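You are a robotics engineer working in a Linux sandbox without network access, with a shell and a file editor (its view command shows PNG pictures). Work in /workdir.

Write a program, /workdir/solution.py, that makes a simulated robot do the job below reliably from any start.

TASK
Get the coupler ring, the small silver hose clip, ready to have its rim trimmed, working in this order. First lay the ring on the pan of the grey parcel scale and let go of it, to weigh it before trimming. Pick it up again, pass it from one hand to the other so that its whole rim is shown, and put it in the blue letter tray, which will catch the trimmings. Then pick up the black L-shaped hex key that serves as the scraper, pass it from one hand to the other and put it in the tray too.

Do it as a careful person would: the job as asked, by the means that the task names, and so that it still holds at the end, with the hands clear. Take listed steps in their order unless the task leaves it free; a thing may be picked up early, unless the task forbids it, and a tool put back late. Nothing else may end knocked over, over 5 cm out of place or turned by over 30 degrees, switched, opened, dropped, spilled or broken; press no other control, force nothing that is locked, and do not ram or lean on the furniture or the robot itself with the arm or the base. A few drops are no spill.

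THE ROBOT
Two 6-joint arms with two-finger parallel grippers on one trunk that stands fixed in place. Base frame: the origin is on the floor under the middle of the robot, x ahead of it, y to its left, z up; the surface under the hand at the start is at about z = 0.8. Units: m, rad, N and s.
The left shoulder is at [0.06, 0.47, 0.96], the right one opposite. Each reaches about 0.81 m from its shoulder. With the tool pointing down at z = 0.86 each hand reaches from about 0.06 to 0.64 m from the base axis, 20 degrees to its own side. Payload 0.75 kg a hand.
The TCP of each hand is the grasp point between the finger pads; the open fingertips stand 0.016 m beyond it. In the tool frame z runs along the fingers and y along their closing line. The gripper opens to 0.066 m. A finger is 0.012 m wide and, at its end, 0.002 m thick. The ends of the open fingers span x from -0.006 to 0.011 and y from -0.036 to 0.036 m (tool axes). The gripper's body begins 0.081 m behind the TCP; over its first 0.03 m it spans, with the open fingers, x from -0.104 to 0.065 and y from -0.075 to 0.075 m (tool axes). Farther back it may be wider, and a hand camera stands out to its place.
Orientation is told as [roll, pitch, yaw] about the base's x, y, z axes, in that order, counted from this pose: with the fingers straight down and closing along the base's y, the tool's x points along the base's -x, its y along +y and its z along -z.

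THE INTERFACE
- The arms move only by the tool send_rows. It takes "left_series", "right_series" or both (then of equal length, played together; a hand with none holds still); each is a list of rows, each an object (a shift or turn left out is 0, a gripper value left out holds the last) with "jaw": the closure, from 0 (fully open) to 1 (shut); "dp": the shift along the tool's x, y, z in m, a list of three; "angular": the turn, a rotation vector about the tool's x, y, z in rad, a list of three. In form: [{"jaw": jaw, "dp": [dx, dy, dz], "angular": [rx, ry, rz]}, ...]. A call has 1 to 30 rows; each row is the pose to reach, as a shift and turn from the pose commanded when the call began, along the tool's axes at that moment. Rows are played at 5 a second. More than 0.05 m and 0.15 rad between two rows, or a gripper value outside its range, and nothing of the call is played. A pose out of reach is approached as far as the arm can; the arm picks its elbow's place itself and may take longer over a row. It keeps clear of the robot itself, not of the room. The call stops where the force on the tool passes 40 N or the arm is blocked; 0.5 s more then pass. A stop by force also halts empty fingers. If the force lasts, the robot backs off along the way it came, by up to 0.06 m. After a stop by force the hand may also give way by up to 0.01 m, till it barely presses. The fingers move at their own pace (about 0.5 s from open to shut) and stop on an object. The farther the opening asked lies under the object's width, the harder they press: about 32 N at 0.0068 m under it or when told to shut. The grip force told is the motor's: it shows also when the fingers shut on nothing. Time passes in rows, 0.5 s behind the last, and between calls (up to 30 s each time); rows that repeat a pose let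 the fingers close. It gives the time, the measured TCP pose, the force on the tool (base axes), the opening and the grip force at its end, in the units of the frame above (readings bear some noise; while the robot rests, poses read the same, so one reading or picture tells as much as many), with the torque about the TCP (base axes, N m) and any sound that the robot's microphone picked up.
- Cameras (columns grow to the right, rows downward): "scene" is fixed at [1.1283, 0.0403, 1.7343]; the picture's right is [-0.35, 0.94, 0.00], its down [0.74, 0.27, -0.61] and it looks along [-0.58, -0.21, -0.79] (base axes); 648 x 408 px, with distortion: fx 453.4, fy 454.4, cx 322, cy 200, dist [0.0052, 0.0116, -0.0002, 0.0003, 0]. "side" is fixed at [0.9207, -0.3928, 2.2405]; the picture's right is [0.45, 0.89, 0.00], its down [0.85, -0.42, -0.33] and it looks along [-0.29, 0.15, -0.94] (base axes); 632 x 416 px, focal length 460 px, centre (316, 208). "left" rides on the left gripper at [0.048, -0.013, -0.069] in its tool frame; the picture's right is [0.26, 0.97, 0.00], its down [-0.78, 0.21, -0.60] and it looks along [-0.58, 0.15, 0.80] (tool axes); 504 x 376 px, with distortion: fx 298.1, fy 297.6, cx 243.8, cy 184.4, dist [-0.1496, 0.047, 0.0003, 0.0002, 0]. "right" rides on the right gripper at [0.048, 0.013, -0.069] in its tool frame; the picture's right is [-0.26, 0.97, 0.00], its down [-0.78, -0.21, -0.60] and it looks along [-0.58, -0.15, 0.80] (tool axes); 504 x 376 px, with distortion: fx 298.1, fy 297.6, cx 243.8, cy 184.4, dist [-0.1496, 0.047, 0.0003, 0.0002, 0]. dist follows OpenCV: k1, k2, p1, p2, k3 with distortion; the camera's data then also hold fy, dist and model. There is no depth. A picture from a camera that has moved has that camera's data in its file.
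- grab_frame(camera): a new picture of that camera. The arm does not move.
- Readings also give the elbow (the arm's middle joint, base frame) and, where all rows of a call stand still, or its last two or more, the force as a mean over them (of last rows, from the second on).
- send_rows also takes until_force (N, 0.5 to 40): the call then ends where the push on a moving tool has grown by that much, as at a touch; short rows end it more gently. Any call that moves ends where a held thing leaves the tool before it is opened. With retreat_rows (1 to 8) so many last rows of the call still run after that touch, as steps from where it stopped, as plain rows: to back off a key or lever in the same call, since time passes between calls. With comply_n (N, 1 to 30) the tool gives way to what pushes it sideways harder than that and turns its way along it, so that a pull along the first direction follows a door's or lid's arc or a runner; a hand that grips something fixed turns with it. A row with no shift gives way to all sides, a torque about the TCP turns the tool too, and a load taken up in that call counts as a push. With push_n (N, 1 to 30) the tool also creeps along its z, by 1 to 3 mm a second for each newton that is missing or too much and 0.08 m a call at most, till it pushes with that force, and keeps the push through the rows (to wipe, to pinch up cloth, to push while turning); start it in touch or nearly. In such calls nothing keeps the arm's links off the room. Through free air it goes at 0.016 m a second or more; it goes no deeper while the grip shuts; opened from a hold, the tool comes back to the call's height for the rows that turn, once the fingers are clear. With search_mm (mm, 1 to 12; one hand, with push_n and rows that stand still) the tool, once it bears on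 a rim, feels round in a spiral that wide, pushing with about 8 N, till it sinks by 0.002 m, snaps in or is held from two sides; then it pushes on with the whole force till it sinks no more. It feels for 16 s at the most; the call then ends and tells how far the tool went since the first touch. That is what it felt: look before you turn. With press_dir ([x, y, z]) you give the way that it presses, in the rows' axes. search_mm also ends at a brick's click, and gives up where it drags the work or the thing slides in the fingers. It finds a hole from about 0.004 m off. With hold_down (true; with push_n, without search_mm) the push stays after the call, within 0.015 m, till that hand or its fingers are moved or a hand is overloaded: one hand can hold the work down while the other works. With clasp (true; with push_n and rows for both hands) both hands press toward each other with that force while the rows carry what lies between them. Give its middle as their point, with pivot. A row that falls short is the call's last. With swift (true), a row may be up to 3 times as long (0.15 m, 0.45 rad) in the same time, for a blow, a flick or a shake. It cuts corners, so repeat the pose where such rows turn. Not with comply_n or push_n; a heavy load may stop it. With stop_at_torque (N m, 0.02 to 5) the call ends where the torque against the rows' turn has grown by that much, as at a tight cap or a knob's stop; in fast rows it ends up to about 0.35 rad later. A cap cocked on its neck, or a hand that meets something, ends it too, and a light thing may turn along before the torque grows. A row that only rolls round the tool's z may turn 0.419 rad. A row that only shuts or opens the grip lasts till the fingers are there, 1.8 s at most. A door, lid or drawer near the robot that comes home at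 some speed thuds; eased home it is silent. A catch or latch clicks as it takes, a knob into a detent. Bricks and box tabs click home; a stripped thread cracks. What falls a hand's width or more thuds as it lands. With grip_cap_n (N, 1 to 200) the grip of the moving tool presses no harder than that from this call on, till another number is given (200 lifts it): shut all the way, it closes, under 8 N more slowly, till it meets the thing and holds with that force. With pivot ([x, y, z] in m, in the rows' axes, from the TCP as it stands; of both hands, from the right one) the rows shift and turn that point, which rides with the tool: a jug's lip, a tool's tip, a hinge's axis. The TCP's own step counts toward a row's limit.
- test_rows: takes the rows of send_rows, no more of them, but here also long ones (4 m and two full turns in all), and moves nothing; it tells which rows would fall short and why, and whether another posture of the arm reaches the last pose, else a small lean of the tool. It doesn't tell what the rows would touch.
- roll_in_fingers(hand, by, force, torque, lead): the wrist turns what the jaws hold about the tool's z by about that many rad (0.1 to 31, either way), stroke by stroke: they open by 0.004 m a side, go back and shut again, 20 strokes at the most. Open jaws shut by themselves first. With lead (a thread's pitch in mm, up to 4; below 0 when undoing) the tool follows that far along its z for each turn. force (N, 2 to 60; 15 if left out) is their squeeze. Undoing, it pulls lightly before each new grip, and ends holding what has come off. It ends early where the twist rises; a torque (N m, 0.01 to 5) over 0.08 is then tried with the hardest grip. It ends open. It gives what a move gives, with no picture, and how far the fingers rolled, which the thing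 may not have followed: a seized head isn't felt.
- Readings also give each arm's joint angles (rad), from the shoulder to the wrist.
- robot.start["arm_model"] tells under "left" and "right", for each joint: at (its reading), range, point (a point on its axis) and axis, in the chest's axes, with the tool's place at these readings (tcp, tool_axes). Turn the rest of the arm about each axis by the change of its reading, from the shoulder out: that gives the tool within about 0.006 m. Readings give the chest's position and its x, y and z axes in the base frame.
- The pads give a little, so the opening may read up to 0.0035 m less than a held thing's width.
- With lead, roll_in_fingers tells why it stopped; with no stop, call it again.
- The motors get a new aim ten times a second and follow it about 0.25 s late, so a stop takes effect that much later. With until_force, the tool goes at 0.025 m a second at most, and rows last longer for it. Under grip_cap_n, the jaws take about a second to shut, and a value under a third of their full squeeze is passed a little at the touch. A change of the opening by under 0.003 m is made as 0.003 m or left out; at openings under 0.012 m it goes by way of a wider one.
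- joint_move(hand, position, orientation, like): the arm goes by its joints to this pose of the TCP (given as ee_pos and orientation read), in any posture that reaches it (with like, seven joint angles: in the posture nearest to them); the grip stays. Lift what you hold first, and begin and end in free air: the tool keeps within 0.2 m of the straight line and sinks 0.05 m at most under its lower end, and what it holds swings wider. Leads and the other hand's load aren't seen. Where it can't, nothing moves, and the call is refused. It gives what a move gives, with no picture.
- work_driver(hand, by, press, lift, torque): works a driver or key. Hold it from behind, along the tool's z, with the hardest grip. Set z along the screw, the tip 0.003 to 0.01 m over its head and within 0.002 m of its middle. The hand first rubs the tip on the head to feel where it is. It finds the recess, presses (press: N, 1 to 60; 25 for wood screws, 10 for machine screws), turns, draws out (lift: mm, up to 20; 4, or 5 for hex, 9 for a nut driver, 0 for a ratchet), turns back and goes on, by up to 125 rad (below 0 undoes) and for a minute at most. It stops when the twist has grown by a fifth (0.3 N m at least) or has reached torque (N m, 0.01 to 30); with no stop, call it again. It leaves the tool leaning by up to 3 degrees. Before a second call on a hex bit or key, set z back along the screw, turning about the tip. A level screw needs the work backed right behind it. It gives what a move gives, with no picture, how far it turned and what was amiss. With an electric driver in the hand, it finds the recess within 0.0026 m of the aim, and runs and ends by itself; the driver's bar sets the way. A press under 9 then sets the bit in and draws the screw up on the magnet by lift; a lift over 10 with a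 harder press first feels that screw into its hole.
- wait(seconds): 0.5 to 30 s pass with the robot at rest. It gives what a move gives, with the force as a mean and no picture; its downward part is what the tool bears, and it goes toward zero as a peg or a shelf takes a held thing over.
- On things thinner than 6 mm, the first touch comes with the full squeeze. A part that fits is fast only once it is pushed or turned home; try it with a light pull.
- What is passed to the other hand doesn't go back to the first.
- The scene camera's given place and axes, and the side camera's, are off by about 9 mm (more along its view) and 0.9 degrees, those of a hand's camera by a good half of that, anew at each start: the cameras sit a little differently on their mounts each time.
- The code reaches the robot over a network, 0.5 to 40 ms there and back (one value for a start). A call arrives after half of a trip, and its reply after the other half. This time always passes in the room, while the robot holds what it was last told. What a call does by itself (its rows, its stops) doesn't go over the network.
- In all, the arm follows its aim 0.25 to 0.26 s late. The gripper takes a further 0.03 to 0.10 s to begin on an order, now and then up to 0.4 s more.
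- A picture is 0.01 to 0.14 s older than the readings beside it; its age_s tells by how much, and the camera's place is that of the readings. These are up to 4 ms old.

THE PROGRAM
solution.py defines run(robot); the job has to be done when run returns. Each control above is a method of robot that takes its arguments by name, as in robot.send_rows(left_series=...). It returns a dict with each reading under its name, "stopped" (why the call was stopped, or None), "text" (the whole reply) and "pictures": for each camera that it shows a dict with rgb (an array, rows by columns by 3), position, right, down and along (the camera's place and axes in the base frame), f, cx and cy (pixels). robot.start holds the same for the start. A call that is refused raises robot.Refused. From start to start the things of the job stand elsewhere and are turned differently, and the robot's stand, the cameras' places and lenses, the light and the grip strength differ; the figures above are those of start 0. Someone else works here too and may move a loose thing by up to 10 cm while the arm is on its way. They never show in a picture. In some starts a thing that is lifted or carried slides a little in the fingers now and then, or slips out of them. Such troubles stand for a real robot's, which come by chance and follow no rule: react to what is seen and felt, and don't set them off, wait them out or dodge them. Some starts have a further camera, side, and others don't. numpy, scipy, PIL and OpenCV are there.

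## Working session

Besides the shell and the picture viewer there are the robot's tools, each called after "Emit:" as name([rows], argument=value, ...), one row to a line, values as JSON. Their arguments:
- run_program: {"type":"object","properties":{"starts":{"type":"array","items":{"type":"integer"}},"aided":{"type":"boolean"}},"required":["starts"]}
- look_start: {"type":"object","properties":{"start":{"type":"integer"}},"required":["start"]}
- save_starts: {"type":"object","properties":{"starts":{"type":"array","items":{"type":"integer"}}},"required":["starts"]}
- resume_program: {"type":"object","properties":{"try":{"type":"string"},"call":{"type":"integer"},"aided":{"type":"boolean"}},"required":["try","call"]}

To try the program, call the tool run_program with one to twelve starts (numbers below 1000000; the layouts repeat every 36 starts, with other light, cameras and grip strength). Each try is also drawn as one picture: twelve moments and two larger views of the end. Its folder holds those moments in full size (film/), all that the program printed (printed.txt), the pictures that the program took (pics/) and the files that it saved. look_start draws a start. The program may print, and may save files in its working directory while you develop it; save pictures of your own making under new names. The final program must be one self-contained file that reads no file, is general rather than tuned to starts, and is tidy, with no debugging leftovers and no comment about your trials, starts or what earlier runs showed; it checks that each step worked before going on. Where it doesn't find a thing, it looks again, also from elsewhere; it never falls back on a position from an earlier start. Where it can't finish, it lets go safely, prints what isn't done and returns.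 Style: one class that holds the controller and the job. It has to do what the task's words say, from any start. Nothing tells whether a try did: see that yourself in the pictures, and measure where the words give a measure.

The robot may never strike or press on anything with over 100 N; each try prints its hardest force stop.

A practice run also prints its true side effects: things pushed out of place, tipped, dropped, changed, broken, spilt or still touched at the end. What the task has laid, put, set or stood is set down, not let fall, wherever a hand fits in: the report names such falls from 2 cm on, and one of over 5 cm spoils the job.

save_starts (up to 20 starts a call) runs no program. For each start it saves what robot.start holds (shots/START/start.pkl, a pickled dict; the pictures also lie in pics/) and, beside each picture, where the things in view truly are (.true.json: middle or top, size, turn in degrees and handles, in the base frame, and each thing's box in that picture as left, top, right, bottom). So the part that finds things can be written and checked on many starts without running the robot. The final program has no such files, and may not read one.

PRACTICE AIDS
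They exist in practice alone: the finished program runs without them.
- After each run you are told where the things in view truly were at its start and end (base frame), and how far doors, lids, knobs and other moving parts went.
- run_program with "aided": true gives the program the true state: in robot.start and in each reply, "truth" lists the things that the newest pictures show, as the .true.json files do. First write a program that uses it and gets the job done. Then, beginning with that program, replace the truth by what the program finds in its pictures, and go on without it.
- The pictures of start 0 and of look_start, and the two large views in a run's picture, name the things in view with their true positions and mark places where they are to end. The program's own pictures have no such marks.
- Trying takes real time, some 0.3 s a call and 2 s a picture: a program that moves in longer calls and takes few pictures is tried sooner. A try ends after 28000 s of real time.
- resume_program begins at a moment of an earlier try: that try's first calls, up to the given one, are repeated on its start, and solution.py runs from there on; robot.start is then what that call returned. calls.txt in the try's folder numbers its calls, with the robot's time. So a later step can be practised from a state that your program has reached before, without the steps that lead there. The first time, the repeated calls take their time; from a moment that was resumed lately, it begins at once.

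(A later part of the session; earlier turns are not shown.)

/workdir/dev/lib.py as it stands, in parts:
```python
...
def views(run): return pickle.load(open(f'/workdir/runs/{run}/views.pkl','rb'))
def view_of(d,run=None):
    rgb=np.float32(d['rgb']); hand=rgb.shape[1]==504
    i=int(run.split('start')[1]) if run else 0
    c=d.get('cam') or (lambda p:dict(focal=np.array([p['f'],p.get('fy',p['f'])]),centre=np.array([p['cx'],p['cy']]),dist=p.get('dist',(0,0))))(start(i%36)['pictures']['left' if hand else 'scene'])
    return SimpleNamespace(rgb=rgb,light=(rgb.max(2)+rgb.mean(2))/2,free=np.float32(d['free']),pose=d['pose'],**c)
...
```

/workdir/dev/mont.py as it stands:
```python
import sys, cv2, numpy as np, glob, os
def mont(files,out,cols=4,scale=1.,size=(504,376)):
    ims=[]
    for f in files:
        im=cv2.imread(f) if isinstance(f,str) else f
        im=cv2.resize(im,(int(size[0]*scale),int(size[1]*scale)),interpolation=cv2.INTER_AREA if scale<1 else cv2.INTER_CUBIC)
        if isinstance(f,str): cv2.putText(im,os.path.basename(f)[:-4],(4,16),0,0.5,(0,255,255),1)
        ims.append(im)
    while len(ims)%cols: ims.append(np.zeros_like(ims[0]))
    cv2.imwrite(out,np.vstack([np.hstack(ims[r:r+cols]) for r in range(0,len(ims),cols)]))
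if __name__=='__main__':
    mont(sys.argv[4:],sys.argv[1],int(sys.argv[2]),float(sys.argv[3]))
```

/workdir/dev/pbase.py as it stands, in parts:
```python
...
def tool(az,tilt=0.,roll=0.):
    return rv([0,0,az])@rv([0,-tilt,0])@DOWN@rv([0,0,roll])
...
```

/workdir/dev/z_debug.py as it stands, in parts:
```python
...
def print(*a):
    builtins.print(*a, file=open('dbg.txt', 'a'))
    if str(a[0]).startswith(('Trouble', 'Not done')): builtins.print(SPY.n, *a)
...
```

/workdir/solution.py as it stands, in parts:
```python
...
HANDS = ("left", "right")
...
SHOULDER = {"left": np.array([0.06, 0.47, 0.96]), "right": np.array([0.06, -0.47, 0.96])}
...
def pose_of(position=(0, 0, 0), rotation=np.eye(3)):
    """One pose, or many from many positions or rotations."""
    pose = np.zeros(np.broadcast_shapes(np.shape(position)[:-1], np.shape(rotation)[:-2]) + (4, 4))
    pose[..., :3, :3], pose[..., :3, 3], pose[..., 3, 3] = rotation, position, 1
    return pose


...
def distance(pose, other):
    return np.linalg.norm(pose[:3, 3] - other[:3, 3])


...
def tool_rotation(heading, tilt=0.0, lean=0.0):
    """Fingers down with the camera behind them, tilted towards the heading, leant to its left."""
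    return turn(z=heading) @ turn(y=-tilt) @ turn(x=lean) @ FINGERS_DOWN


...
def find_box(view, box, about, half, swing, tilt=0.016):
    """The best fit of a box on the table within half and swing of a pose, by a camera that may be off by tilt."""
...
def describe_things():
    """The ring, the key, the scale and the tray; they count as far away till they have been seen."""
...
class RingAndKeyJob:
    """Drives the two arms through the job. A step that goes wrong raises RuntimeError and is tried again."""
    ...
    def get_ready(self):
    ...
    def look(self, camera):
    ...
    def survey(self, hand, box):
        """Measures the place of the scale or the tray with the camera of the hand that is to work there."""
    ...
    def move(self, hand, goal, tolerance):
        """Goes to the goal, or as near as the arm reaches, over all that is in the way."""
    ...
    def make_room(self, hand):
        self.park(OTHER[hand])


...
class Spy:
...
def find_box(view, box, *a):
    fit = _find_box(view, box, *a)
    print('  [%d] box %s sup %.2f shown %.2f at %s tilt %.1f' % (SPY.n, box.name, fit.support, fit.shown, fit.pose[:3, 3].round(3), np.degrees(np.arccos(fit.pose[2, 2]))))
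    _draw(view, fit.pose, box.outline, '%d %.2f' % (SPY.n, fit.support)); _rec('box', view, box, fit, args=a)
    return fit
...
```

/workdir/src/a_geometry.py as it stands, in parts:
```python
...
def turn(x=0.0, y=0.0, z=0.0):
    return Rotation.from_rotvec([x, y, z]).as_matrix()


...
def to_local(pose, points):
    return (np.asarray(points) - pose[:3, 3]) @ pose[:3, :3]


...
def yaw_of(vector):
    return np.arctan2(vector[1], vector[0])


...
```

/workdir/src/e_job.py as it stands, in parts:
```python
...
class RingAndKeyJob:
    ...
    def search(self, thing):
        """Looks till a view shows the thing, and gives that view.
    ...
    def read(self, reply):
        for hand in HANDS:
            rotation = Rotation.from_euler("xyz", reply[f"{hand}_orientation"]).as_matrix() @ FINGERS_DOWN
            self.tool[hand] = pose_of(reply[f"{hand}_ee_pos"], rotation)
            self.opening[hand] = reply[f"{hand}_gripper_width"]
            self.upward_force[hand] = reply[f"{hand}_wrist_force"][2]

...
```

View /workdir/v/a.png

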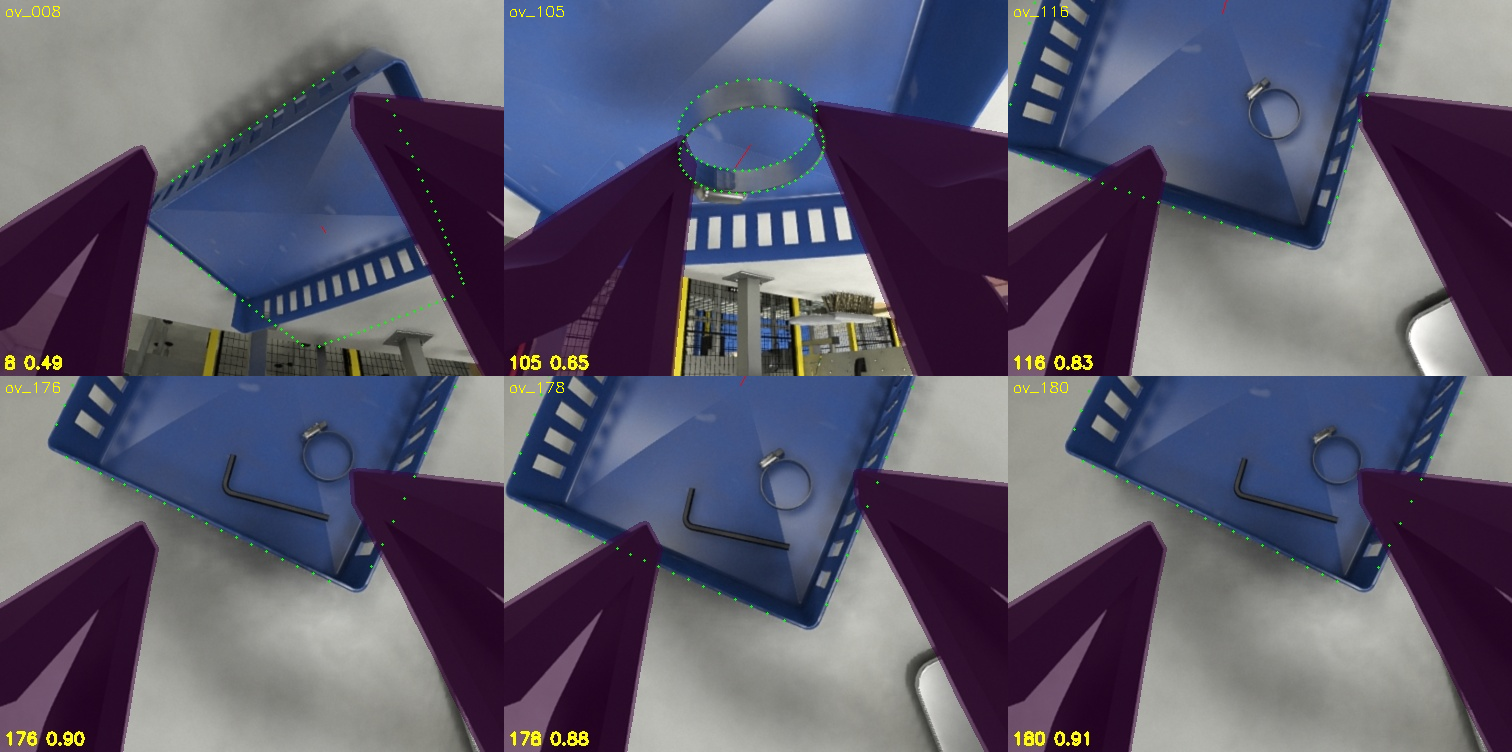

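```bash
cd /workdir; cat > dev/t_tray.py <<'EOF'
exec(open('/workdir/dev/lib.py').read())
import re
def tr(t,name):
    t=t['things'] if isinstance(t,dict) else t
    return next((x for x in t if x['name']==name),None)
rows=[]
for run in sorted(sum((glob.glob(f'runs/{p}_start*') for p in sys.argv[1:]),[])):
    run=run[5:]; D=open(f'runs/{run}/dbg.txt').read().split('\n'); V=views(run)
    L=pickle.load(open(f'runs/{run}/log.pkl','rb'))
    trays=[(n,tr(r['truth'],'rack letter tray')) for n,_,_,r in L if r.get('truth') and tr(r['truth'],'rack letter tray')]
    sv={}; out=run+' '
    for k,l in enumerate(D):
        m=re.match(r'\[(\d+)\] t\d+ survey (\w+) tray',l)
        if m and m[2] not in sv:
            nxt=next(x for x in D[k:] if 'box now' in x); sv[m[2]]=np.array(list(map(float,re.findall(r'-?\d+\.\d*',nxt))))
        m=re.match(r'\[(\d+)\] t\d+ put (\w+) (\w+) tray',l)
        if m:
            n=int(m[1]); what=m[3]; seg=[]
            for x in D[k+1:]:
                if x.startswith(('Done','Trouble')): break
                seg.append(x)
            if not any('sight' in x for x in seg): continue
            s=next(v for v in V if v['n']>n and v['kind']=='sight'); b=next((v for v in V if v['n']==s['n'] and v['kind']=='box' and v['what']=='tray'),None)
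            t=tr(s['truth'],'rack letter tray'); o=tr(s['truth'],'hose clip' if what=='ring' else 'hex key')
            t0=[x for q,x in trays if q<=n][-1]; drag=np.array(t['top'][:2])-t0['top'][:2]
            cost=[re.search(r'cost ([\d.]+)',x)[1] for x in seg if 'place cost' in x][-1]
            out+=f'| {what} cost {float(cost):4.1f} drag {1e3*np.linalg.norm(drag):3.0f} '
            if what=='ring' and o and b:
                p=np.array(o['centre'][:2])-.0035*np.array([np.cos(np.radians(o['yaw']-90)),np.sin(np.radians(o['yaw']-90))])
                true=p-t['top'][:2]; A=s['spot'][:2]-sv[m[2]]-(p-t0['top'][:2])
                R=turn(z=np.radians(t['yaw']+90)); loc=to_local(b['fit'],s['fit'][:3,3]); B=(R@loc)[:2]-true
                out+=f'A {(A*1e3).round(0)} B {(B*1e3).round(0)} s{b["support"]:.2f} '; rows.append((np.linalg.norm(A),np.linalg.norm(B)))
    print(out,'total %.0f'%(1e3*np.linalg.norm(np.array(trays[-1][1]['top'])-trays[0][1]['top'])))
print(np.percentile(np.array(rows)*1e3,[50,75,90,100],axis=0).T)
EOF
python3 dev/t_tray.py 027 028 029 031 033 | sed 's/  */ /g'
```

```text
027_start204 | ring cost 1.9 drag 2 A [15. 7.] B [ 9. -7.] s0.94 | key cost 0.2 drag 5 total 7
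027_start221 | ring cost 17.1 drag 4 A [-0. -5.] B [ 5. -7.] s0.94 | key cost 7.5 drag 3 total 7
027_start235 | ring cost 3.0 drag 2 A [-4. -1.] B [ 9. -3.] s0.92 | key cost 0.3 drag 0 total 2
027_start239 | ring cost 19.1 drag 1 A [-15. 6.] B [-5. 2.] s0.86 | key cost 11.5 drag 1 total 2
027_start246 | ring cost 8.0 drag 0 A [-1. 7.] B [6. 6.] s0.90 | key cost 8.3 drag 1 total 1
027_start252 | ring cost 5.9 drag 1 A [ 9. -32.] B [-12. 4.] s0.84 | key cost 15.0 drag 0 total 1
027_start262 | ring cost 11.6 drag 2 A [-10. -8.] B [-3. 4.] s0.94 | key cost 3.4 drag 0 total 2
027_start276 | ring cost 3.2 drag 3 A [19. 21.] B [13. 3.] s0.94 | key cost 0.3 drag 2 total 5
027_start294 | ring cost 7.0 drag 2 A [-7. -8.] B [-0. -6.] s0.73 | key cost 11.1 drag 0 total 2
027_start318 | ring cost 7.7 drag 6 A [1. 5.] B [6. 5.] s0.91 | key cost 8.7 drag 1 total 6
027_start327 | ring cost 6.3 drag 3 A [ 3. -9.] B [11. -3.] s0.95 | key cost 11.7 drag 1 total 4
027_start337 | ring cost 7.0 drag 1 A [ 5. -12.] B [ 7. -5.] s0.90 | key cost 0.4 drag 1 total 3
028_start432 | ring cost 5.8 drag 3 A [ 3. -23.] B [-12. 4.] s0.74 | key cost 15.2 drag 7 total 10
028_start433 | ring cost 5.9 drag 0 A [-4. 8.] B [ 3. 10.] s0.89 | key cost 1.5 drag 2 total 2
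028_start434 | ring cost 19.1 drag 3 A [-7. -5.] B [-7. -5.] s0.90 | key cost 20.6 drag 4 total 3
028_start436 | ring cost 6.7 drag 4 A [-2. 4.] B [12. 1.] s0.95 | key cost 14.8 drag 2 total 4
028_start440 | ring cost 6.1 drag 4 A [-3. 10.] B [1. 9.] s0.90 | key cost 14.4 drag 3 total 5
028_start441 | ring cost 15.1 drag 0 A [-11. -0.] B [-4. -0.] s0.88 | key cost 3.5 drag 1 total 1
028_start443 | ring cost 5.5 drag 3 A [-3. 3.] B [1. 3.] s0.93 | key cost 2.5 drag 1 total 4
028_start444 | ring cost 9.8 drag 1 A [-11. 3.] B [-7. -1.] s0.91 | key cost 2.8 drag 5 total 6
028_start447 | ring cost 8.0 drag 7 A [ 6. 11.] B [12. 5.] s0.89 | key cost 0.7 drag 2 total 9
028_start448 | ring cost 6.0 drag 6 A [8. 4.] B [13. -2.] s0.85 | key cost 2.2 drag 1 total 5
028_start449 | ring cost 6.1 drag 5 A [-3. 8.] B [3. 9.] s0.91 | key cost 19.5 drag 4 total 9
028_start450 | ring cost 20.8 drag 2 A [-6. 6.] B [1. 8.] s0.88 | key cost 12.0 drag 0 total 2
029_start453 | ring cost 7.5 drag 2 A [10. -4.] B [ 8. -0.] s0.90 | key cost 0.7 drag 3 total 1
029_start454 | ring cost 7.0 drag 1 A [ 4. -8.] B [12. -1.] s0.82 | key cost 4.9 drag 4 total 6
029_start457 | ring cost 2.5 drag 7 A [2. 9.] B [0. 8.] s0.93 | key cost 0.8 drag 1 total 6
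029_start458 | ring cost 7.4 drag 3 A [-2. 5.] B [7. 4.] s0.94 | key cost 12.5 drag 2 total 3
029_start459 | ring cost 0.5 drag 7 A [-17. 12.] B [-9. 8.] s0.91 | key cost 0.3 drag 4 total 11
029_start460 | ring cost 0.5 drag 4 A [-14. 9.] B [ 2. -3.] s0.71 | key cost 0.3 drag 4 total 8
029_start461 | ring cost 7.2 drag 6 A [-7. 3.] B [-2. 6.] s0.93 | key cost 7.6 drag 0 total 6
029_start463 | ring cost 6.9 drag 1 A [ 7. -1.] B [11. 1.] s0.93 | key cost 4.3 drag 4 total 5
029_start464 | ring cost 5.4 drag 2 A [-9. -1.] B [ -8. -11.] s0.93 | key cost 1.0 drag 0 total 2
029_start465 | ring cost 9.9 drag 9 A [-7. -2.] B [ 1. -9.] s0.71 | key cost 8.9 drag 2 total 11
029_start466 total 0
029_start467 | ring cost 0.3 drag 0 A [ 7. -5.] B [ 9. -3.] s0.95 | key cost 0.3 drag 1 total 1
031_start466 | ring cost 11.9 drag 2 A [-10. -16.] B [ 5. -2.] s0.86 | key cost 5.3 drag 5 total 7
031_start470 | ring cost 18.7 drag 2 A [-4. -8.] B [-8. -3.] s0.95 | key cost 8.7 drag 1 total 3
031_start473 | ring cost 17.5 drag 0 A [-8. -4.] B [ 2. -9.] s0.90 | key cost 6.7 drag 2 total 2
031_start476 | ring cost 6.3 drag 4 A [ 3. -3.] B [8. 3.] s0.86 | key cost 14.3 drag 1 total 3
031_start479 | ring cost 5.9 drag 2 A [1. 1.] B [-4. 3.] s0.94 | key cost 3.6 drag 0 total 2
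031_start482 | ring cost 4.4 drag 1 A [3. 4.] B [ 7. -2.] s0.86 | key cost 2.5 drag 4 total 4
031_start485 | ring cost 6.3 drag 4 A [-3. 16.] B [2. 7.] s0.91 | key cost 17.0 drag 2 total 6
031_start488 | ring cost 5.9 drag 4 A [ 2. -4.] B [ 4. -4.] s0.91 | key cost 5.0 drag 8 total 11
031_start491 | ring cost 18.3 drag 1 A [-2. 10.] B [-2. 8.] s0.93 | key cost 16.0 drag 4 total 6
031_start494 | ring cost 6.8 drag 1 A [ -1. -11.] B [ 7. -3.] s0.93 | key cost 12.3 drag 4 total 5
031_start497 | ring cost 8.2 drag 2 A [-1. -9.] B [ 3. -9.] s0.91 | key cost 9.4 drag 0 total 2
031_start500 | ring cost 5.4 drag 1 A [-6. 0.] B [ -8. -11.] s0.92 | key cost 1.3 drag 3 total 4
033_start1008 | ring cost 5.6 drag 2 A [ 11. -34.] B [-12. 3.] s0.83 | key cost 15.6 drag 32 total 33
[[ 9.0685 12.4729 19.0756 35.1994]
 [ 8.6522 11.1178 12.895 13.9709]]
```

```bash
cd /workdir; for r in 033_start1008 028_start432 027_start252; do grep -A3 "survey right tray" runs/$r/dbg.txt | head -3; done; python3 dev/mont.py v/a.png 3 1 runs/033_start1008/ov_009.jpg runs/028_start432/ov_008.jpg runs/027_start252/ov_008.jpg; python3 - <<'EOF'
exec(open('/workdir/dev/lib.py').read())
for run in ('033_start1008','028_start432','027_start252'):
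    for v in views(run):
        if v['kind']=='box' and v['what']=='tray' and v['rgb'].shape[1]==504 and v['n']<10:
            print(run,v['n'],v['fit'][:3,3],round(np.degrees(yaw_of(v['fit'][:3,0])),1),round(v['support'],2),'about',v['args'][0][:2,3],round(np.degrees(yaw_of(v['args'][0][:3,0])),1),'tool',v['tool']['right'][:3,3])
EOF
```

```text
[8] t14 survey right tray
  [9] box tray sup 0.76 shown 0.68 at [ 0.743 -0.157  0.799] tilt 1.4
    box now [ 0.736 -0.154]
[7] t14 survey right tray
  [8] box tray sup 0.79 shown 0.72 at [ 0.75  -0.16   0.799] tilt 1.8
    box now [ 0.746 -0.163]
[7] t13 survey right tray
  [8] box tray sup 0.76 shown 0.70 at [ 0.747 -0.16   0.801] tilt 1.5
    box now [ 0.737 -0.154]
033_start1008 8 [ 0.7453 -0.1583  0.7971] 135.9 0.76 about [ 0.7277 -0.1759] 138.3 tool [ 0.5542 -0.2524  1.0164]
033_start1008 8 [ 0.7563 -0.1121  0.8117] -134.0 0.69 about [ 0.7905 -0.1689] -131.5 tool [ 0.5542 -0.2524  1.0164]
033_start1008 8 [ 0.6947 -0.1144  0.8062] -44.2 0.55 about [ 0.7277 -0.1762] -41.7 tool [ 0.5542 -0.2524  1.0164]
033_start1008 8 [ 0.7664 -0.1162  0.8001] 45.6 0.49 about [ 0.7904 -0.1688] 48.4 tool [ 0.5542 -0.2524  1.0164]
033_start1008 9 [ 0.7434 -0.1573  0.7985] 135.8 0.76 about [ 0.7277 -0.1759] 138.3 tool [ 0.5543 -0.2525  1.0162]
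028_start432 7 [ 0.7501 -0.1596  0.799 ] 136.3 0.79 about [ 0.7519 -0.1951] 137.2 tool [ 0.5649 -0.2696  1.0163]
028_start432 7 [ 0.7596 -0.1137  0.816 ] -133.6 0.7 about [ 0.697  -0.1746] -132.0 tool [ 0.5649 -0.2696  1.0163]
028_start432 7 [ 0.7046 -0.1184  0.8032] -44.1 0.58 about [ 0.7541 -0.1979] -42.1 tool [ 0.5649 -0.2696  1.0163]
028_start432 7 [ 0.7734 -0.1188  0.7999] 45.8 0.51 about [ 0.813  -0.1923] 47.8 tool [ 0.5649 -0.2696  1.0163]
028_start432 8 [ 0.75   -0.1597  0.7991] 136.3 0.79 about [ 0.7519 -0.1951] 137.2 tool [ 0.565  -0.2697  1.0159]
027_start252 7 [ 0.7468 -0.1601  0.8018] 134.6 0.76 about [ 0.7159 -0.1962] 137.9 tool [ 0.546 -0.269  1.016]
027_start252 7 [ 0.7582 -0.1154  0.8181] -135.0 0.63 about [ 0.7431 -0.1367] -132.3 tool [ 0.546 -0.269  1.016]
027_start252 7 [ 0.7057 -0.1193  0.8031] -45.5 0.55 about [ 0.7177 -0.1951] -42.2 tool [ 0.546 -0.269  1.016]
027_start252 7 [ 0.7061 -0.1762  0.8099] 41.6 0.5 about [ 0.718  -0.1597] 47.9 tool [ 0.546 -0.269  1.016]
027_start252 8 [ 0.7471 -0.1602  0.8015] 134.7 0.76 about [ 0.7159 -0.1962] 137.9 tool [ 0.5461 -0.269   1.016 ]
```

View /workdir/v/a.png

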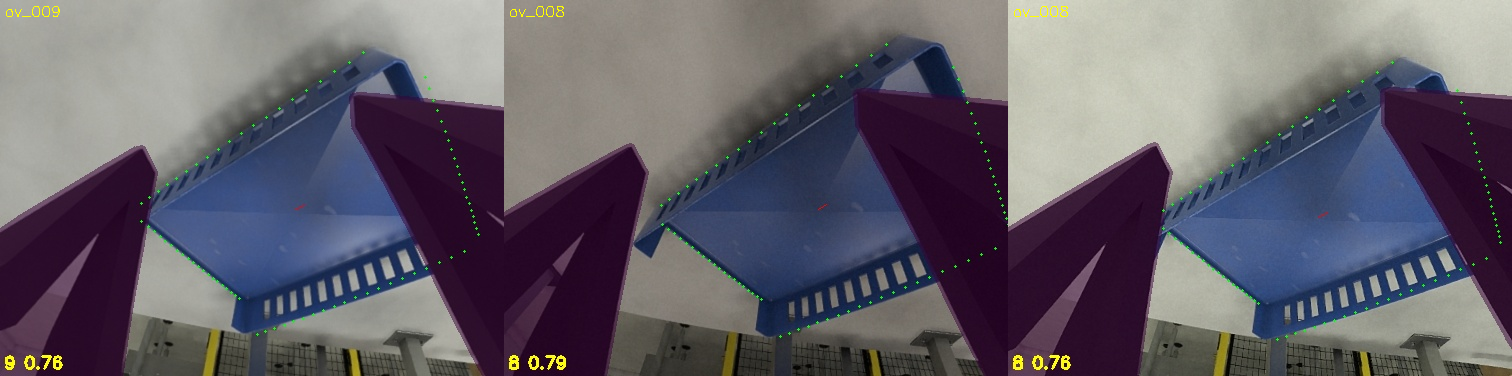

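```bash
cd /workdir; cat build.sh; ./build.sh dev >/dev/null; cat >> solution.py <<'EOF'

def run(robot):
    global SPY, JOB
    SPY = Spy(robot); JOB = j = RingAndKeyJob(SPY)
    j.get_ready()
    box = j.tray; hand = min(HANDS, key=lambda h: distance(box.pose, pose_of(SHOULDER[h])))
    out = []; base = box.pose
    for turned, back, height in ((0, .55, .22), (.6, .55, .22), (-.6, .55, .22), (0, .55, .16), (0, .7, .22), (0, .4, .22), (0, .55, .28), (1.2, .4, .22), (-1.2, .4, .22)):
        j.make_room(hand)
        heading = yaw_of(base[:3, 3] - SHOULDER[hand]) + turned
        outlook = base[:3, 3] + turn(z=heading) @ [-back * box.size[0], 0, height]
        j.move(hand, pose_of(outlook, tool_rotation(heading)), 0.02)
        v = j.look(hand)
        out.append(dict(key=(turned, back, height), cam=dict(focal=v.focal, centre=v.centre, dist=v.dist), pose=v.pose, rgb=np.uint8(v.rgb), free=v.free > 0, tool=j.tool[hand], truth=SPY.truth, base=base, scene=box.in_scene, hand=hand))
    pickle.dump(out, open('survey.pkl', 'wb'))
EOF
python3 dev/mock.py 3; ls /tmp/mock3 | tail -3
```

```text
#!/bin/bash
cd /workdir
cat src/a_geometry.py src/a_kinematics.py src/b_vision.py src/c_finders.py src/d_grips.py src/e_job.py > solution.py
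[ "$1" = dev ] && cat dev/z_debug.py >> solution.py
python3 -c "import ast;ast.parse(open('/workdir/solution.py').read())"; wc -l solution.py
3 calls 33 []
ov_009.jpg
ov_012.jpg
survey.pkl
```

Emit:
run_program(starts=[504,507,510,513,516,519,522,525,528,531,534,540], aided=true)

```text
start 504: the program ran to its end; ended at 62 s after 35 calls; force stops 0; side effects: none; picture: runs/034_start504/film.png
truly, at the start (base frame, m): hose clip middle [0.337, 0.019, 0.806], turned -90.0 degrees; parcel scale pan top [0.353, -0.27, 0.818], turned -90.0 degrees; rack letter tray top [0.751, -0.181, 0.804], turned 48.0 degrees; hex key middle [0.303, -0.105, 0.802], turned -147.0 degrees; parcel scale middle [0.335, -0.27, 0.809], turned -90.0 degrees; parcel scale tare button middle [0.249, -0.325, 0.819], slid to -0.0 (shut 0.0, open 0.002); letter tray middle [0.751, -0.181, 0.832], turned 48.0 degrees
truly, at the end (base frame, m): hose clip middle [0.337, 0.019, 0.806], turned -90.0 degrees; parcel scale pan top [0.353, -0.27, 0.818], turned -90.0 degrees; rack letter tray top [0.751, -0.181, 0.804], turned 48.0 degrees; hex key middle [0.303, -0.105, 0.802], turned -147.0 degrees; parcel scale middle [0.335, -0.27, 0.809], turned -90.0 degrees; letter tray middle [0.751, -0.181, 0.832], turned 48.0 degrees; parcel scale tare button middle [0.249, -0.325, 0.819], slid to -0.0 (shut 0.0, open 0.002)
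truly, parts that move: parcel scale tare button slides from 0 (shut) to 2 (open) mm: -0 at the start, -0 to -0 on the way, -0 at the end

start 507: the program ran to its end; ended at 55 s after 32 calls; force stops 0; side effects: none; picture: runs/034_start507/film.png
truly, at the start (base frame, m): hose clip middle [0.24, 0.063, 0.806], turned 81.0 degrees; parcel scale pan top [0.383, -0.22, 0.818], turned -90.0 degrees; rack letter tray top [0.724, -0.168, 0.804], turned -173.0 degrees; hex key middle [0.297, -0.039, 0.802], turned 3.0 degrees; parcel scale middle [0.365, -0.22, 0.809], turned -90.0 degrees; parcel scale tare button middle [0.279, -0.275, 0.819], slid to -0.0 (shut 0.0, open 0.002)
truly, at the end (base frame, m): hose clip middle [0.24, 0.063, 0.806], turned 81.0 degrees; parcel scale pan top [0.383, -0.22, 0.818], turned -90.0 degrees; rack letter tray top [0.724, -0.168, 0.804], turned -173.0 degrees; hex key middle [0.297, -0.039, 0.802], turned 3.0 degrees; parcel scale middle [0.365, -0.22, 0.809], turned -90.0 degrees; letter tray middle [0.724, -0.168, 0.832], turned -173.0 degrees; parcel scale tare button middle [0.279, -0.275, 0.819], slid to -0.0 (shut 0.0, open 0.002)
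truly, parts that move: parcel scale tare button slides from 0 (shut) to 2 (open) mm: -0 at the start, -0 to -0 on the way, -0 at the end; station emergency stop slides from 0 (shut) to 7 (open) mm: 0 at the start, 0 to 0 on the way, 0 at the end; barcode scanner trigger turns from 0 (shut) to 12 (open) degrees: -0 at the start, -0 to -0 on the way, -0 at the end

start 510: the program ran to its end; ended at 53 s after 32 calls; force stops 0; side effects: none; picture: runs/034_start510/film.png
truly, at the start (base frame, m): hose clip middle [0.343, 0.272, 0.806], turned 43.0 degrees; parcel scale pan top [0.343, 0.003, 0.818], turned -90.0 degrees; rack letter tray top [0.723, 0.151, 0.804], turned -47.0 degrees; hex key middle [0.37, 0.161, 0.802], turned 78.0 degrees; parcel scale tare button middle [0.239, -0.052, 0.819], slid to -0.0 (shut 0.0, open 0.002); parcel scale middle [0.325, 0.003, 0.809], turned -90.0 degrees
truly, at the end (base frame, m): hose clip middle [0.343, 0.272, 0.806], turned 43.0 degrees; parcel scale pan top [0.343, 0.003, 0.818], turned -90.0 degrees; rack letter tray top [0.723, 0.151, 0.804], turned -47.0 degrees; hex key middle [0.37, 0.161, 0.802], turned 78.0 degrees; letter tray middle [0.723, 0.151, 0.832], turned -47.0 degrees; direction switch middle [0.971, 0.2, 1.051], turned to 0.0 degrees (shut 0.0, open 90.0); station start button middle [0.971, 0.13, 1.048], slid to -0.0 (shut 0.0, open 0.004); parcel scale tare button middle [0.239, -0.052, 0.819], slid to -0.0 (shut 0.0, open 0.002)
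truly, parts that move: parcel scale tare button slides from 0 (shut) to 2 (open) mm: -0 at the start, -0 to -0 on the way, -0 at the end; direction switch turns from 0 (shut) to 90 (open) degrees: 0 at the start, 0 to 0 on the way, 0 at the end; station start button slides from 0 (shut) to 4 (open) mm: -0 at the start, -0 to -0 on the way, -0 at the end

start 513: the program ran to its end; ended at 54 s after 32 calls; force stops 0; side effects: none; picture: runs/034_start513/film.png
truly, at the start (base frame, m): hose clip middle [0.39, 0.119, 0.806], turned -152.0 degrees; parcel scale pan top [0.358, -0.17, 0.818], turned -90.0 degrees; rack letter tray top [0.682, -0.113, 0.804], turned -5.0 degrees; hex key middle [0.29, 0.129, 0.802], turned -153.0 degrees; parcel scale middle [0.34, -0.17, 0.809], turned -90.0 degrees; parcel scale tare button middle [0.254, -0.225, 0.819], slid to -0.0 (shut 0.0, open 0.002); letter tray middle [0.682, -0.113, 0.832], turned -5.0 degrees
truly, at the end (base frame, m): hose clip middle [0.39, 0.119, 0.806], turned -152.0 degrees; parcel scale pan top [0.358, -0.17, 0.818], turned -90.0 degrees; rack letter tray top [0.682, -0.113, 0.804], turned -5.0 degrees; hex key middle [0.29, 0.129, 0.802], turned -153.0 degrees; parcel scale middle [0.34, -0.17, 0.809], turned -90.0 degrees; letter tray middle [0.682, -0.113, 0.832], turned -5.0 degrees; parcel scale tare button middle [0.254, -0.225, 0.819], slid to -0.0 (shut 0.0, open 0.002)
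truly, parts that move: parcel scale tare button slides from 0 (shut) to 2 (open) mm: -0 at the start, -0 to -0 on the way, -0 at the end

start 516: the program ran to its end; ended at 55 s after 32 calls; force stops 0; side effects: none; picture: runs/034_start516/film.png
truly, at the start (base frame, m): hose clip middle [0.439, 0.102, 0.806], turned -30.0 degrees; parcel scale pan top [0.343, -0.246, 0.818], turned -90.0 degrees; rack letter tray top [0.705, -0.165, 0.804], turned -6.0 degrees; hex key middle [0.259, -0.061, 0.802], turned -105.0 degrees; parcel scale middle [0.325, -0.246, 0.809], turned -90.0 degrees; parcel scale tare button middle [0.239, -0.301, 0.819], slid to -0.0 (shut 0.0, open 0.002)
truly, at the end (base frame, m): hose clip middle [0.439, 0.102, 0.806], turned -30.0 degrees; parcel scale pan top [0.343, -0.246, 0.818], turned -90.0 degrees; rack letter tray top [0.705, -0.165, 0.804], turned -6.0 degrees; hex key middle [0.259, -0.061, 0.802], turned -105.0 degrees; parcel scale middle [0.325, -0.246, 0.809], turned -90.0 degrees; letter tray middle [0.705, -0.165, 0.832], turned -6.0 degrees; parcel scale tare button middle [0.239, -0.301, 0.819], slid to -0.0 (shut 0.0, open 0.002)
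truly, parts that move: parcel scale tare button slides from 0 (shut) to 2 (open) mm: -0 at the start, -0 to -0 on the way, -0 at the end; station emergency stop slides from 0 (shut) to 7 (open) mm: 0 at the start, 0 to 0 on the way, 0 at the end; station stop button slides from 0 (shut) to 4 (open) mm: -0 at the start, -0 to -0 on the way, -0 at the end

start 519: the program ran to its end; ended at 50 s after 32 calls; force stops 0; side effects: none; picture: runs/034_start519/film.png
truly, at the start (base frame, m): hose clip middle [0.389, 0.06, 0.806], turned -45.0 degrees; parcel scale pan top [0.343, -0.111, 0.818], turned -90.0 degrees; rack letter tray top [0.658, 0.125, 0.804], turned -67.0 degrees; hex key middle [0.291, 0.033, 0.802], turned -6.0 degrees; parcel scale middle [0.325, -0.111, 0.809], turned -90.0 degrees; parcel scale tare button middle [0.239, -0.166, 0.819], slid to -0.0 (shut 0.0, open 0.002); letter tray middle [0.658, 0.125, 0.832], turned -67.0 degrees
truly, at the end (base frame, m): hose clip middle [0.389, 0.06, 0.806], turned -45.0 degrees; parcel scale pan top [0.343, -0.111, 0.818], turned -90.0 degrees; rack letter tray top [0.658, 0.125, 0.804], turned -67.0 degrees; hex key middle [0.291, 0.033, 0.802], turned -6.0 degrees; letter tray middle [0.658, 0.125, 0.832], turned -67.0 degrees; parcel scale tare button middle [0.239, -0.166, 0.819], slid to -0.0 (shut 0.0, open 0.002); parcel scale middle [0.325, -0.111, 0.809], turned -90.0 degrees; main switch middle [0.971, 0.221, 1.051], turned to 90.0 degrees (shut 0.0, open 90.0); direction switch middle [0.971, 0.15, 1.051], turned to 0.0 degrees (shut 0.0, open 90.0)
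truly, parts that move: parcel scale tare button slides from 0 (shut) to 2 (open) mm: -0 at the start, -0 to -0 on the way, -0 at the end; main switch turns from 0 (shut) to 90 (open) degrees: 90 at the start, 90 to 90 on the way, 90 at the end; direction switch turns from 0 (shut) to 90 (open) degrees: 0 at the start, 0 to 0 on the way, 0 at the end

start 522: the program ran to its end; ended at 52 s after 31 calls; force stops 0; side effects: none; picture: runs/034_start522/film.png
truly, at the start (base frame, m): hose clip middle [0.251, -0.049, 0.806], turned 13.0 degrees; parcel scale pan top [0.343, -0.256, 0.818], turned -90.0 degrees; rack letter tray top [0.731, -0.099, 0.804], turned -23.0 degrees; hex key middle [0.302, 0.069, 0.802], turned -154.0 degrees; parcel scale middle [0.325, -0.256, 0.809], turned -90.0 degrees; parcel scale tare button middle [0.239, -0.311, 0.819], slid to -0.0 (shut 0.0, open 0.002)
truly, at the end (base frame, m): hose clip middle [0.251, -0.049, 0.806], turned 13.0 degrees; parcel scale pan top [0.343, -0.256, 0.818], turned -90.0 degrees; rack letter tray top [0.731, -0.099, 0.804], turned -23.0 degrees; hex key middle [0.302, 0.069, 0.802], turned -154.0 degrees; parcel scale middle [0.325, -0.256, 0.809], turned -90.0 degrees; letter tray middle [0.731, -0.099, 0.832], turned -23.0 degrees; parcel scale tare button middle [0.239, -0.311, 0.819], slid to -0.0 (shut 0.0, open 0.002)
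truly, parts that move: parcel scale tare button slides from 0 (shut) to 2 (open) mm: -0 at the start, -0 to -0 on the way, -0 at the end; station stop button slides from 0 (shut) to 4 (open) mm: -0 at the start, -0 to -0 on the way, -0 at the end; station start button slides from 0 (shut) to 4 (open) mm: -0 at the start, -0 to -0 on the way, -0 at the end; station emergency stop slides from 0 (shut) to 7 (open) mm: 0 at the start, 0 to 0 on the way, 0 at the end; direction switch turns from 0 (shut) to 90 (open) degrees: 0 at the start, 0 to 0 on the way, 0 at the end

start 525: the program ran to its end; ended at 53 s after 32 calls; force stops 0; side effects: none; picture: runs/034_start525/film.png
truly, at the start (base frame, m): hose clip middle [0.332, 0.057, 0.806], turned 155.0 degrees; parcel scale pan top [0.388, -0.22, 0.818], turned -90.0 degrees; rack letter tray top [0.706, -0.185, 0.804], turned -38.0 degrees; hex key middle [0.258, -0.025, 0.802], turned 103.0 degrees; parcel scale middle [0.37, -0.22, 0.809], turned -90.0 degrees; parcel scale tare button middle [0.284, -0.275, 0.819], slid to -0.0 (shut 0.0, open 0.002); letter tray middle [0.706, -0.185, 0.832], turned -38.0 degrees
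truly, at the end (base frame, m): hose clip middle [0.332, 0.057, 0.806], turned 155.0 degrees; parcel scale pan top [0.388, -0.22, 0.818], turned -90.0 degrees; rack letter tray top [0.706, -0.185, 0.804], turned -38.0 degrees; hex key middle [0.258, -0.025, 0.802], turned 103.0 degrees; parcel scale middle [0.37, -0.22, 0.809], turned -90.0 degrees; letter tray middle [0.706, -0.185, 0.832], turned -38.0 degrees; parcel scale tare button middle [0.284, -0.275, 0.819], slid to -0.0 (shut 0.0, open 0.002)
truly, parts that move: parcel scale tare button slides from 0 (shut) to 2 (open) mm: -0 at the start, -0 to -0 on the way, -0 at the end; barcode scanner trigger turns from 0 (shut) to 12 (open) degrees: -0 at the start, -0 to -0 on the way, -0 at the end; station emergency stop slides from 0 (shut) to 7 (open) mm: 0 at the start, 0 to 0 on the way, 0 at the end

start 528: the program ran to its end; ended at 52 s after 32 calls; force stops 0; side effects: none; picture: runs/034_start528/film.png
truly, at the start (base frame, m): hose clip middle [0.23, 0.15, 0.806], turned 172.0 degrees; parcel scale pan top [0.343, -0.068, 0.818], turned -90.0 degrees; rack letter tray top [0.665, 0.168, 0.804], turned 116.0 degrees; hex key middle [0.367, 0.089, 0.802], turned 159.0 degrees; parcel scale middle [0.325, -0.068, 0.809], turned -90.0 degrees; parcel scale tare button middle [0.239, -0.123, 0.819], slid to -0.0 (shut 0.0, open 0.002)
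truly, at the end (base frame, m): hose clip middle [0.23, 0.15, 0.806], turned 172.0 degrees; parcel scale pan top [0.343, -0.068, 0.818], turned -90.0 degrees; rack letter tray top [0.665, 0.168, 0.804], turned 116.0 degrees; hex key middle [0.367, 0.089, 0.802], turned 159.0 degrees; letter tray middle [0.665, 0.168, 0.832], turned 116.0 degrees; parcel scale tare button middle [0.239, -0.123, 0.819], slid to -0.0 (shut 0.0, open 0.002); main switch middle [0.971, 0.271, 1.051], turned to 90.0 degrees (shut 0.0, open 90.0); direction switch middle [0.971, 0.2, 1.051], turned to 0.0 degrees (shut 0.0, open 90.0); station start button middle [0.971, 0.13, 1.048], slid to -0.0 (shut 0.0, open 0.004); parcel scale middle [0.325, -0.068, 0.809], turned -90.0 degrees
truly, parts that move: parcel scale tare button slides from 0 (shut) to 2 (open) mm: -0 at the start, -0 to -0 on the way, -0 at the end; main switch turns from 0 (shut) to 90 (open) degrees: 90 at the start, 90 to 90 on the way, 90 at the end; direction switch turns from 0 (shut) to 90 (open) degrees: 0 at the start, 0 to 0 on the way, 0 at the end; station start button slides from 0 (shut) to 4 (open) mm: -0 at the start, -0 to -0 on the way, -0 at the end

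start 531: the program ran to its end; ended at 53 s after 32 calls; force stops 0; side effects: none; picture: runs/034_start531/film.png
truly, at the start (base frame, m): hose clip middle [0.273, 0.092, 0.806], turned -129.0 degrees; parcel scale pan top [0.343, -0.212, 0.818], turned -90.0 degrees; rack letter tray top [0.647, -0.216, 0.804], turned 16.0 degrees; hex key middle [0.304, -0.015, 0.802], turned -55.0 degrees; parcel scale middle [0.325, -0.212, 0.809], turned -90.0 degrees; parcel scale tare button middle [0.239, -0.267, 0.819], slid to -0.0 (shut 0.0, open 0.002); letter tray middle [0.647, -0.216, 0.832], turned 16.0 degrees
truly, at the end (base frame, m): hose clip middle [0.273, 0.092, 0.806], turned -129.0 degrees; parcel scale pan top [0.343, -0.212, 0.818], turned -90.0 degrees; rack letter tray top [0.647, -0.216, 0.804], turned 16.0 degrees; hex key middle [0.304, -0.015, 0.802], turned -55.0 degrees; letter tray middle [0.647, -0.216, 0.832], turned 16.0 degrees; parcel scale middle [0.325, -0.212, 0.809], turned -90.0 degrees; parcel scale tare button middle [0.239, -0.267, 0.819], slid to -0.0 (shut 0.0, open 0.002)
truly, parts that move: parcel scale tare button slides from 0 (shut) to 2 (open) mm: -0 at the start, -0 to -0 on the way, -0 at the end; barcode scanner trigger turns from 0 (shut) to 12 (open) degrees: -0 at the start, -0 to -0 on the way, -0 at the end

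start 534: the program ran to its end; ended at 55 s after 32 calls; force stops 0; side effects: none; picture: runs/034_start534/film.png
truly, at the start (base frame, m): hose clip middle [0.415, -0.07, 0.806], turned -104.0 degrees; parcel scale pan top [0.343, -0.266, 0.818], turned -90.0 degrees; rack letter tray top [0.695, -0.16, 0.804], turned -163.0 degrees; hex key middle [0.279, -0.089, 0.802], turned -115.0 degrees; parcel scale middle [0.325, -0.266, 0.809], turned -90.0 degrees; parcel scale tare button middle [0.239, -0.321, 0.819], slid to -0.0 (shut 0.0, open 0.002)
truly, at the end (base frame, m): hose clip middle [0.415, -0.07, 0.806], turned -104.0 degrees; parcel scale pan top [0.343, -0.266, 0.818], turned -90.0 degrees; rack letter tray top [0.695, -0.16, 0.804], turned -163.0 degrees; hex key middle [0.279, -0.089, 0.802], turned -115.0 degrees; letter tray middle [0.695, -0.16, 0.832], turned -163.0 degrees; parcel scale middle [0.325, -0.266, 0.809], turned -90.0 degrees; parcel scale tare button middle [0.239, -0.321, 0.819], slid to -0.0 (shut 0.0, open 0.002)
truly, parts that move: parcel scale tare button slides from 0 (shut) to 2 (open) mm: -0 at the start, -0 to -0 on the way, -0 at the end; station stop button slides from 0 (shut) to 4 (open) mm: -0 at the start, -0 to -0 on the way, -0 at the end; station emergency stop slides from 0 (shut) to 7 (open) mm: 0 at the start, 0 to 0 on the way, 0 at the end; station start button slides from 0 (shut) to 4 (open) mm: -0 at the start, -0 to -0 on the way, -0 at the end; direction switch turns from 0 (shut) to 90 (open) degrees: 0 at the start, 0 to 0 on the way, 0 at the end

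start 540: the program ran to its end; ended at 55 s after 32 calls; force stops 0; side effects: none; picture: runs/034_start540/film.png
truly, at the start (base frame, m): hose clip middle [0.337, 0.019, 0.806], turned -90.0 degrees; parcel scale pan top [0.353, -0.27, 0.818], turned -90.0 degrees; rack letter tray top [0.751, -0.181, 0.804], turned 48.0 degrees; hex key middle [0.303, -0.105, 0.802], turned -147.0 degrees; parcel scale middle [0.335, -0.27, 0.809], turned -90.0 degrees; parcel scale tare button middle [0.249, -0.325, 0.819], slid to -0.0 (shut 0.0, open 0.002)
truly, at the end (base frame, m): hose clip middle [0.337, 0.019, 0.806], turned -90.0 degrees; parcel scale pan top [0.353, -0.27, 0.818], turned -90.0 degrees; rack letter tray top [0.751, -0.181, 0.804], turned 48.0 degrees; hex key middle [0.303, -0.105, 0.802], turned -147.0 degrees; parcel scale middle [0.335, -0.27, 0.809], turned -90.0 degrees; letter tray middle [0.751, -0.181, 0.832], turned 48.0 degrees; parcel scale tare button middle [0.249, -0.325, 0.819], slid to -0.0 (shut 0.0, open 0.002)
truly, parts that move: parcel scale tare button slides from 0 (shut) to 2 (open) mm: -0 at the start, -0 to -0 on the way, -0 at the end
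```

```bash
cd /workdir; cp /tmp/solution_032.py solution.py; cat > dev/t_surv.py <<'EOF'
exec(open('/workdir/dev/lib.py').read())
cv2.setNumThreads(1)
from multiprocessing import Pool
tray=describe_things()[3]
def one(f):
    res=[]
    for d in pickle.load(open(f,'rb')):
        t=d['truth']; t=t['things'] if isinstance(t,dict) else t
        t=next(x for x in t if x['name']=='rack letter tray'); true=pose_of(t['top'][:2]+[.8],turn(z=np.radians(t['yaw']+90)))
        v=view_of(d); fit=find_box(v,tray,d['base'],0.085,0.12,0.04)
        p=d['tool'][:3,3]; R=d['base'][:3,:3]
        e1=(p-R@to_local(fit.pose,p)-true[:3,3])[:2]
        res.append(dict(key=d['key'],e=e1,raw=(fit.pose-true)[:2,3],sup=fit.support,shown=fit.shown,fit=fit.pose,true=true,tool=d['tool'],cam=d['pose'],base=d['base'],scene=d['scene'],hand=d['hand']))
    return res
fs=sorted(glob.glob('runs/034_start*/survey.pkl'))
with Pool(2) as p: A=p.map(one,fs,1)
pickle.dump(A,open('/tmp/surv.pkl','wb'))
print([r['key'] for r in A[0]])
for f,res in zip(fs,A): print(f[14:17],res[0]['hand'][0],' '.join('%3.0f,%3.0f/%.0f'%(*r['e']*1e3,r['shown']*10) for r in res))
for k in ('e','raw'):
    E=np.array([[np.linalg.norm(r[k]) for r in res] for res in A])*1e3
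    print(k,'rms',np.sqrt((E**2).mean(0)).round(0),'max',E.max(0).round(0))
EOF
OMP_NUM_THREADS=1 python3 dev/t_surv.py
```

```text
[(0, 0.55, 0.22), (0.6, 0.55, 0.22), (-0.6, 0.55, 0.22), (0, 0.55, 0.16), (0, 0.7, 0.22), (0, 0.4, 0.22), (0, 0.55, 0.28), (1.2, 0.4, 0.22), (-1.2, 0.4, 0.22)]
504 r  -3, 13/7   1,  3/6  -1,  2/8  -5, 12/6 -16, 31/7  -3, 13/7  -2, 11/7   3,  1/8 -10, 13/4
507 r  37, -1/6  13, -0/7   4, 16/7   4,  3/5   4,  6/6  11,  6/6   8,  7/7   8,  1/8  12,  3/5
510 l   3, -4/7   3,  5/7  16, 13/6   3, -1/6   9,  6/7   3, -4/6   4, -3/7   7,  9/5   5,  3/8
513 r   5, -2/7  -3,  5/7   3, -6/7  -2,-25/6   3,  1/8   4, -4/7   8, -1/8   0,  4/8   4,  2/5
516 r   5, -8/5  -1,  4/6   3,-13/6   4, -7/5   5,-19/6   6, -7/6   6, -8/6   1,  5/8   1,-17/5
519 l   0,-11/8   7,-10/9   9,-13/6  -7, -6/6   2,-11/7  31,-31/8   3,-12/8   8,-15/5  18,-11/8
522 r   2,  7/7   0,  9/9   2,  5/6   2,  6/6   1,  6/8   1,  6/8   2,  8/8   2,  9/6   2,  8/5
525 r   0,  4/7   2,  4/8   3, -5/6   1,  0/5   3,  0/7  -0,  5/7   2,  5/8   8, -0/8   1, -5/6
528 l  -6, -2/8  -0, 12/9 -15,-13/6  -4, -2/7  -2, -2/7 -10,  2/6  -8, -2/8   0, 10/6  -3, -2/7
531 r   9,  2/6   3,  2/6   9,  5/7   4, -2/5   5,  2/7   6,  1/6   9,  1/7  -1,  4/8   1, -1/6
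534 r   7,  8/5   8,  0/6   8,  8/7   2,  9/5   5,  7/6   8, 10/6  10,  8/6   3, -2/7   6,  4/6
540 r  -7, 18/7  -3,  6/6   1,  8/8  -8, 17/6 -27, 38/7  -4, 15/7  -5, 15/7  -5,  5/8  -7, 17/5
e rms [14.  8. 13. 11. 19. 16. 10.  9. 12.] max [37. 13. 21. 25. 46. 43. 16. 17. 22.]
raw rms [19. 15. 17. 10. 18. 20. 20. 16. 17.] max [38. 26. 31. 16. 27. 45. 31. 27. 26.]
```

```bash
cd /workdir; python3 - <<'EOF'
exec(open('/workdir/dev/lib.py').read())
A=pickle.load(open('/tmp/surv.pkl','rb'))
from itertools import combinations
for res in A:
    for r in res:
        if np.linalg.norm(r['e'])>.02: print(r['key'],(r['e']*1e3).round(0),'sup %.2f shown %.2f z %.3f tilt %.1f yaw %.1f'%(r['sup'],r['shown'],r['fit'][2,3],np.degrees(np.arccos(r['fit'][2,2])),np.degrees(yaw_of(r['true'][:3,:3].T@r['fit'][:3,0]))),'| others sup',np.median([x['sup'] for x in res]).round(2))
out=[]
for c in combinations(range(9),3):
    E=np.array([np.linalg.norm(np.median([res[k]['e'] for k in c],0)) for res in A])*1e3
    out.append((np.sqrt((E**2).mean()).round(1),E.max().round(0),c))
out.sort(); print(out[:6]); print([o for o in out if o[2] in ((0,1,2),(0,1,7),(1,2,6),(0,7,8))])
EOF
```

```text
(0, 0.7, 0.22) [-16.  31.] sup 0.78 shown 0.68 z 0.796 tilt 0.7 yaw -4.1 | others sup 0.84
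(0, 0.55, 0.22) [37. -1.] sup 0.42 shown 0.57 z 0.799 tilt 0.5 yaw 0.5 | others sup 0.89
(-0.6, 0.55, 0.22) [16. 13.] sup 0.79 shown 0.59 z 0.790 tilt 2.1 yaw -3.1 | others sup 0.9
(0, 0.55, 0.16) [ -2. -25.] sup 0.64 shown 0.55 z 0.799 tilt 3.9 yaw 2.9 | others sup 0.9
(0, 0.7, 0.22) [  5. -19.] sup 0.91 shown 0.56 z 0.797 tilt 2.8 yaw 0.1 | others sup 0.91
(0, 0.4, 0.22) [ 31. -31.] sup 0.44 shown 0.80 z 0.798 tilt 0.2 yaw -2.4 | others sup 0.9
(-1.2, 0.4, 0.22) [ 18. -11.] sup 0.87 shown 0.82 z 0.818 tilt 2.0 yaw -2.3 | others sup 0.9
(0, 0.7, 0.22) [-27.  38.] sup 0.75 shown 0.69 z 0.805 tilt 0.9 yaw -4.2 | others sup 0.85
[(np.float64(7.0), np.float64(13.0), (1, 2, 3)), (np.float64(7.0), np.float64(13.0), (1, 3, 7)), (np.float64(7.5), np.float64(13.0), (1, 4, 7)), (np.float64(7.5), np.float64(14.0), (1, 6, 7)), (np.float64(7.8), np.float64(13.0), (0, 1, 7)), (np.float64(7.8), np.float64(14.0), (1, 7, 8))]
[(np.float64(7.8), np.float64(13.0), (0, 1, 7)), (np.float64(8.2), np.float64(13.0), (0, 1, 2)), (np.float64(8.5), np.float64(14.0), (1, 2, 6)), (np.float64(9.6), np.float64(19.0), (0, 7, 8))]
```

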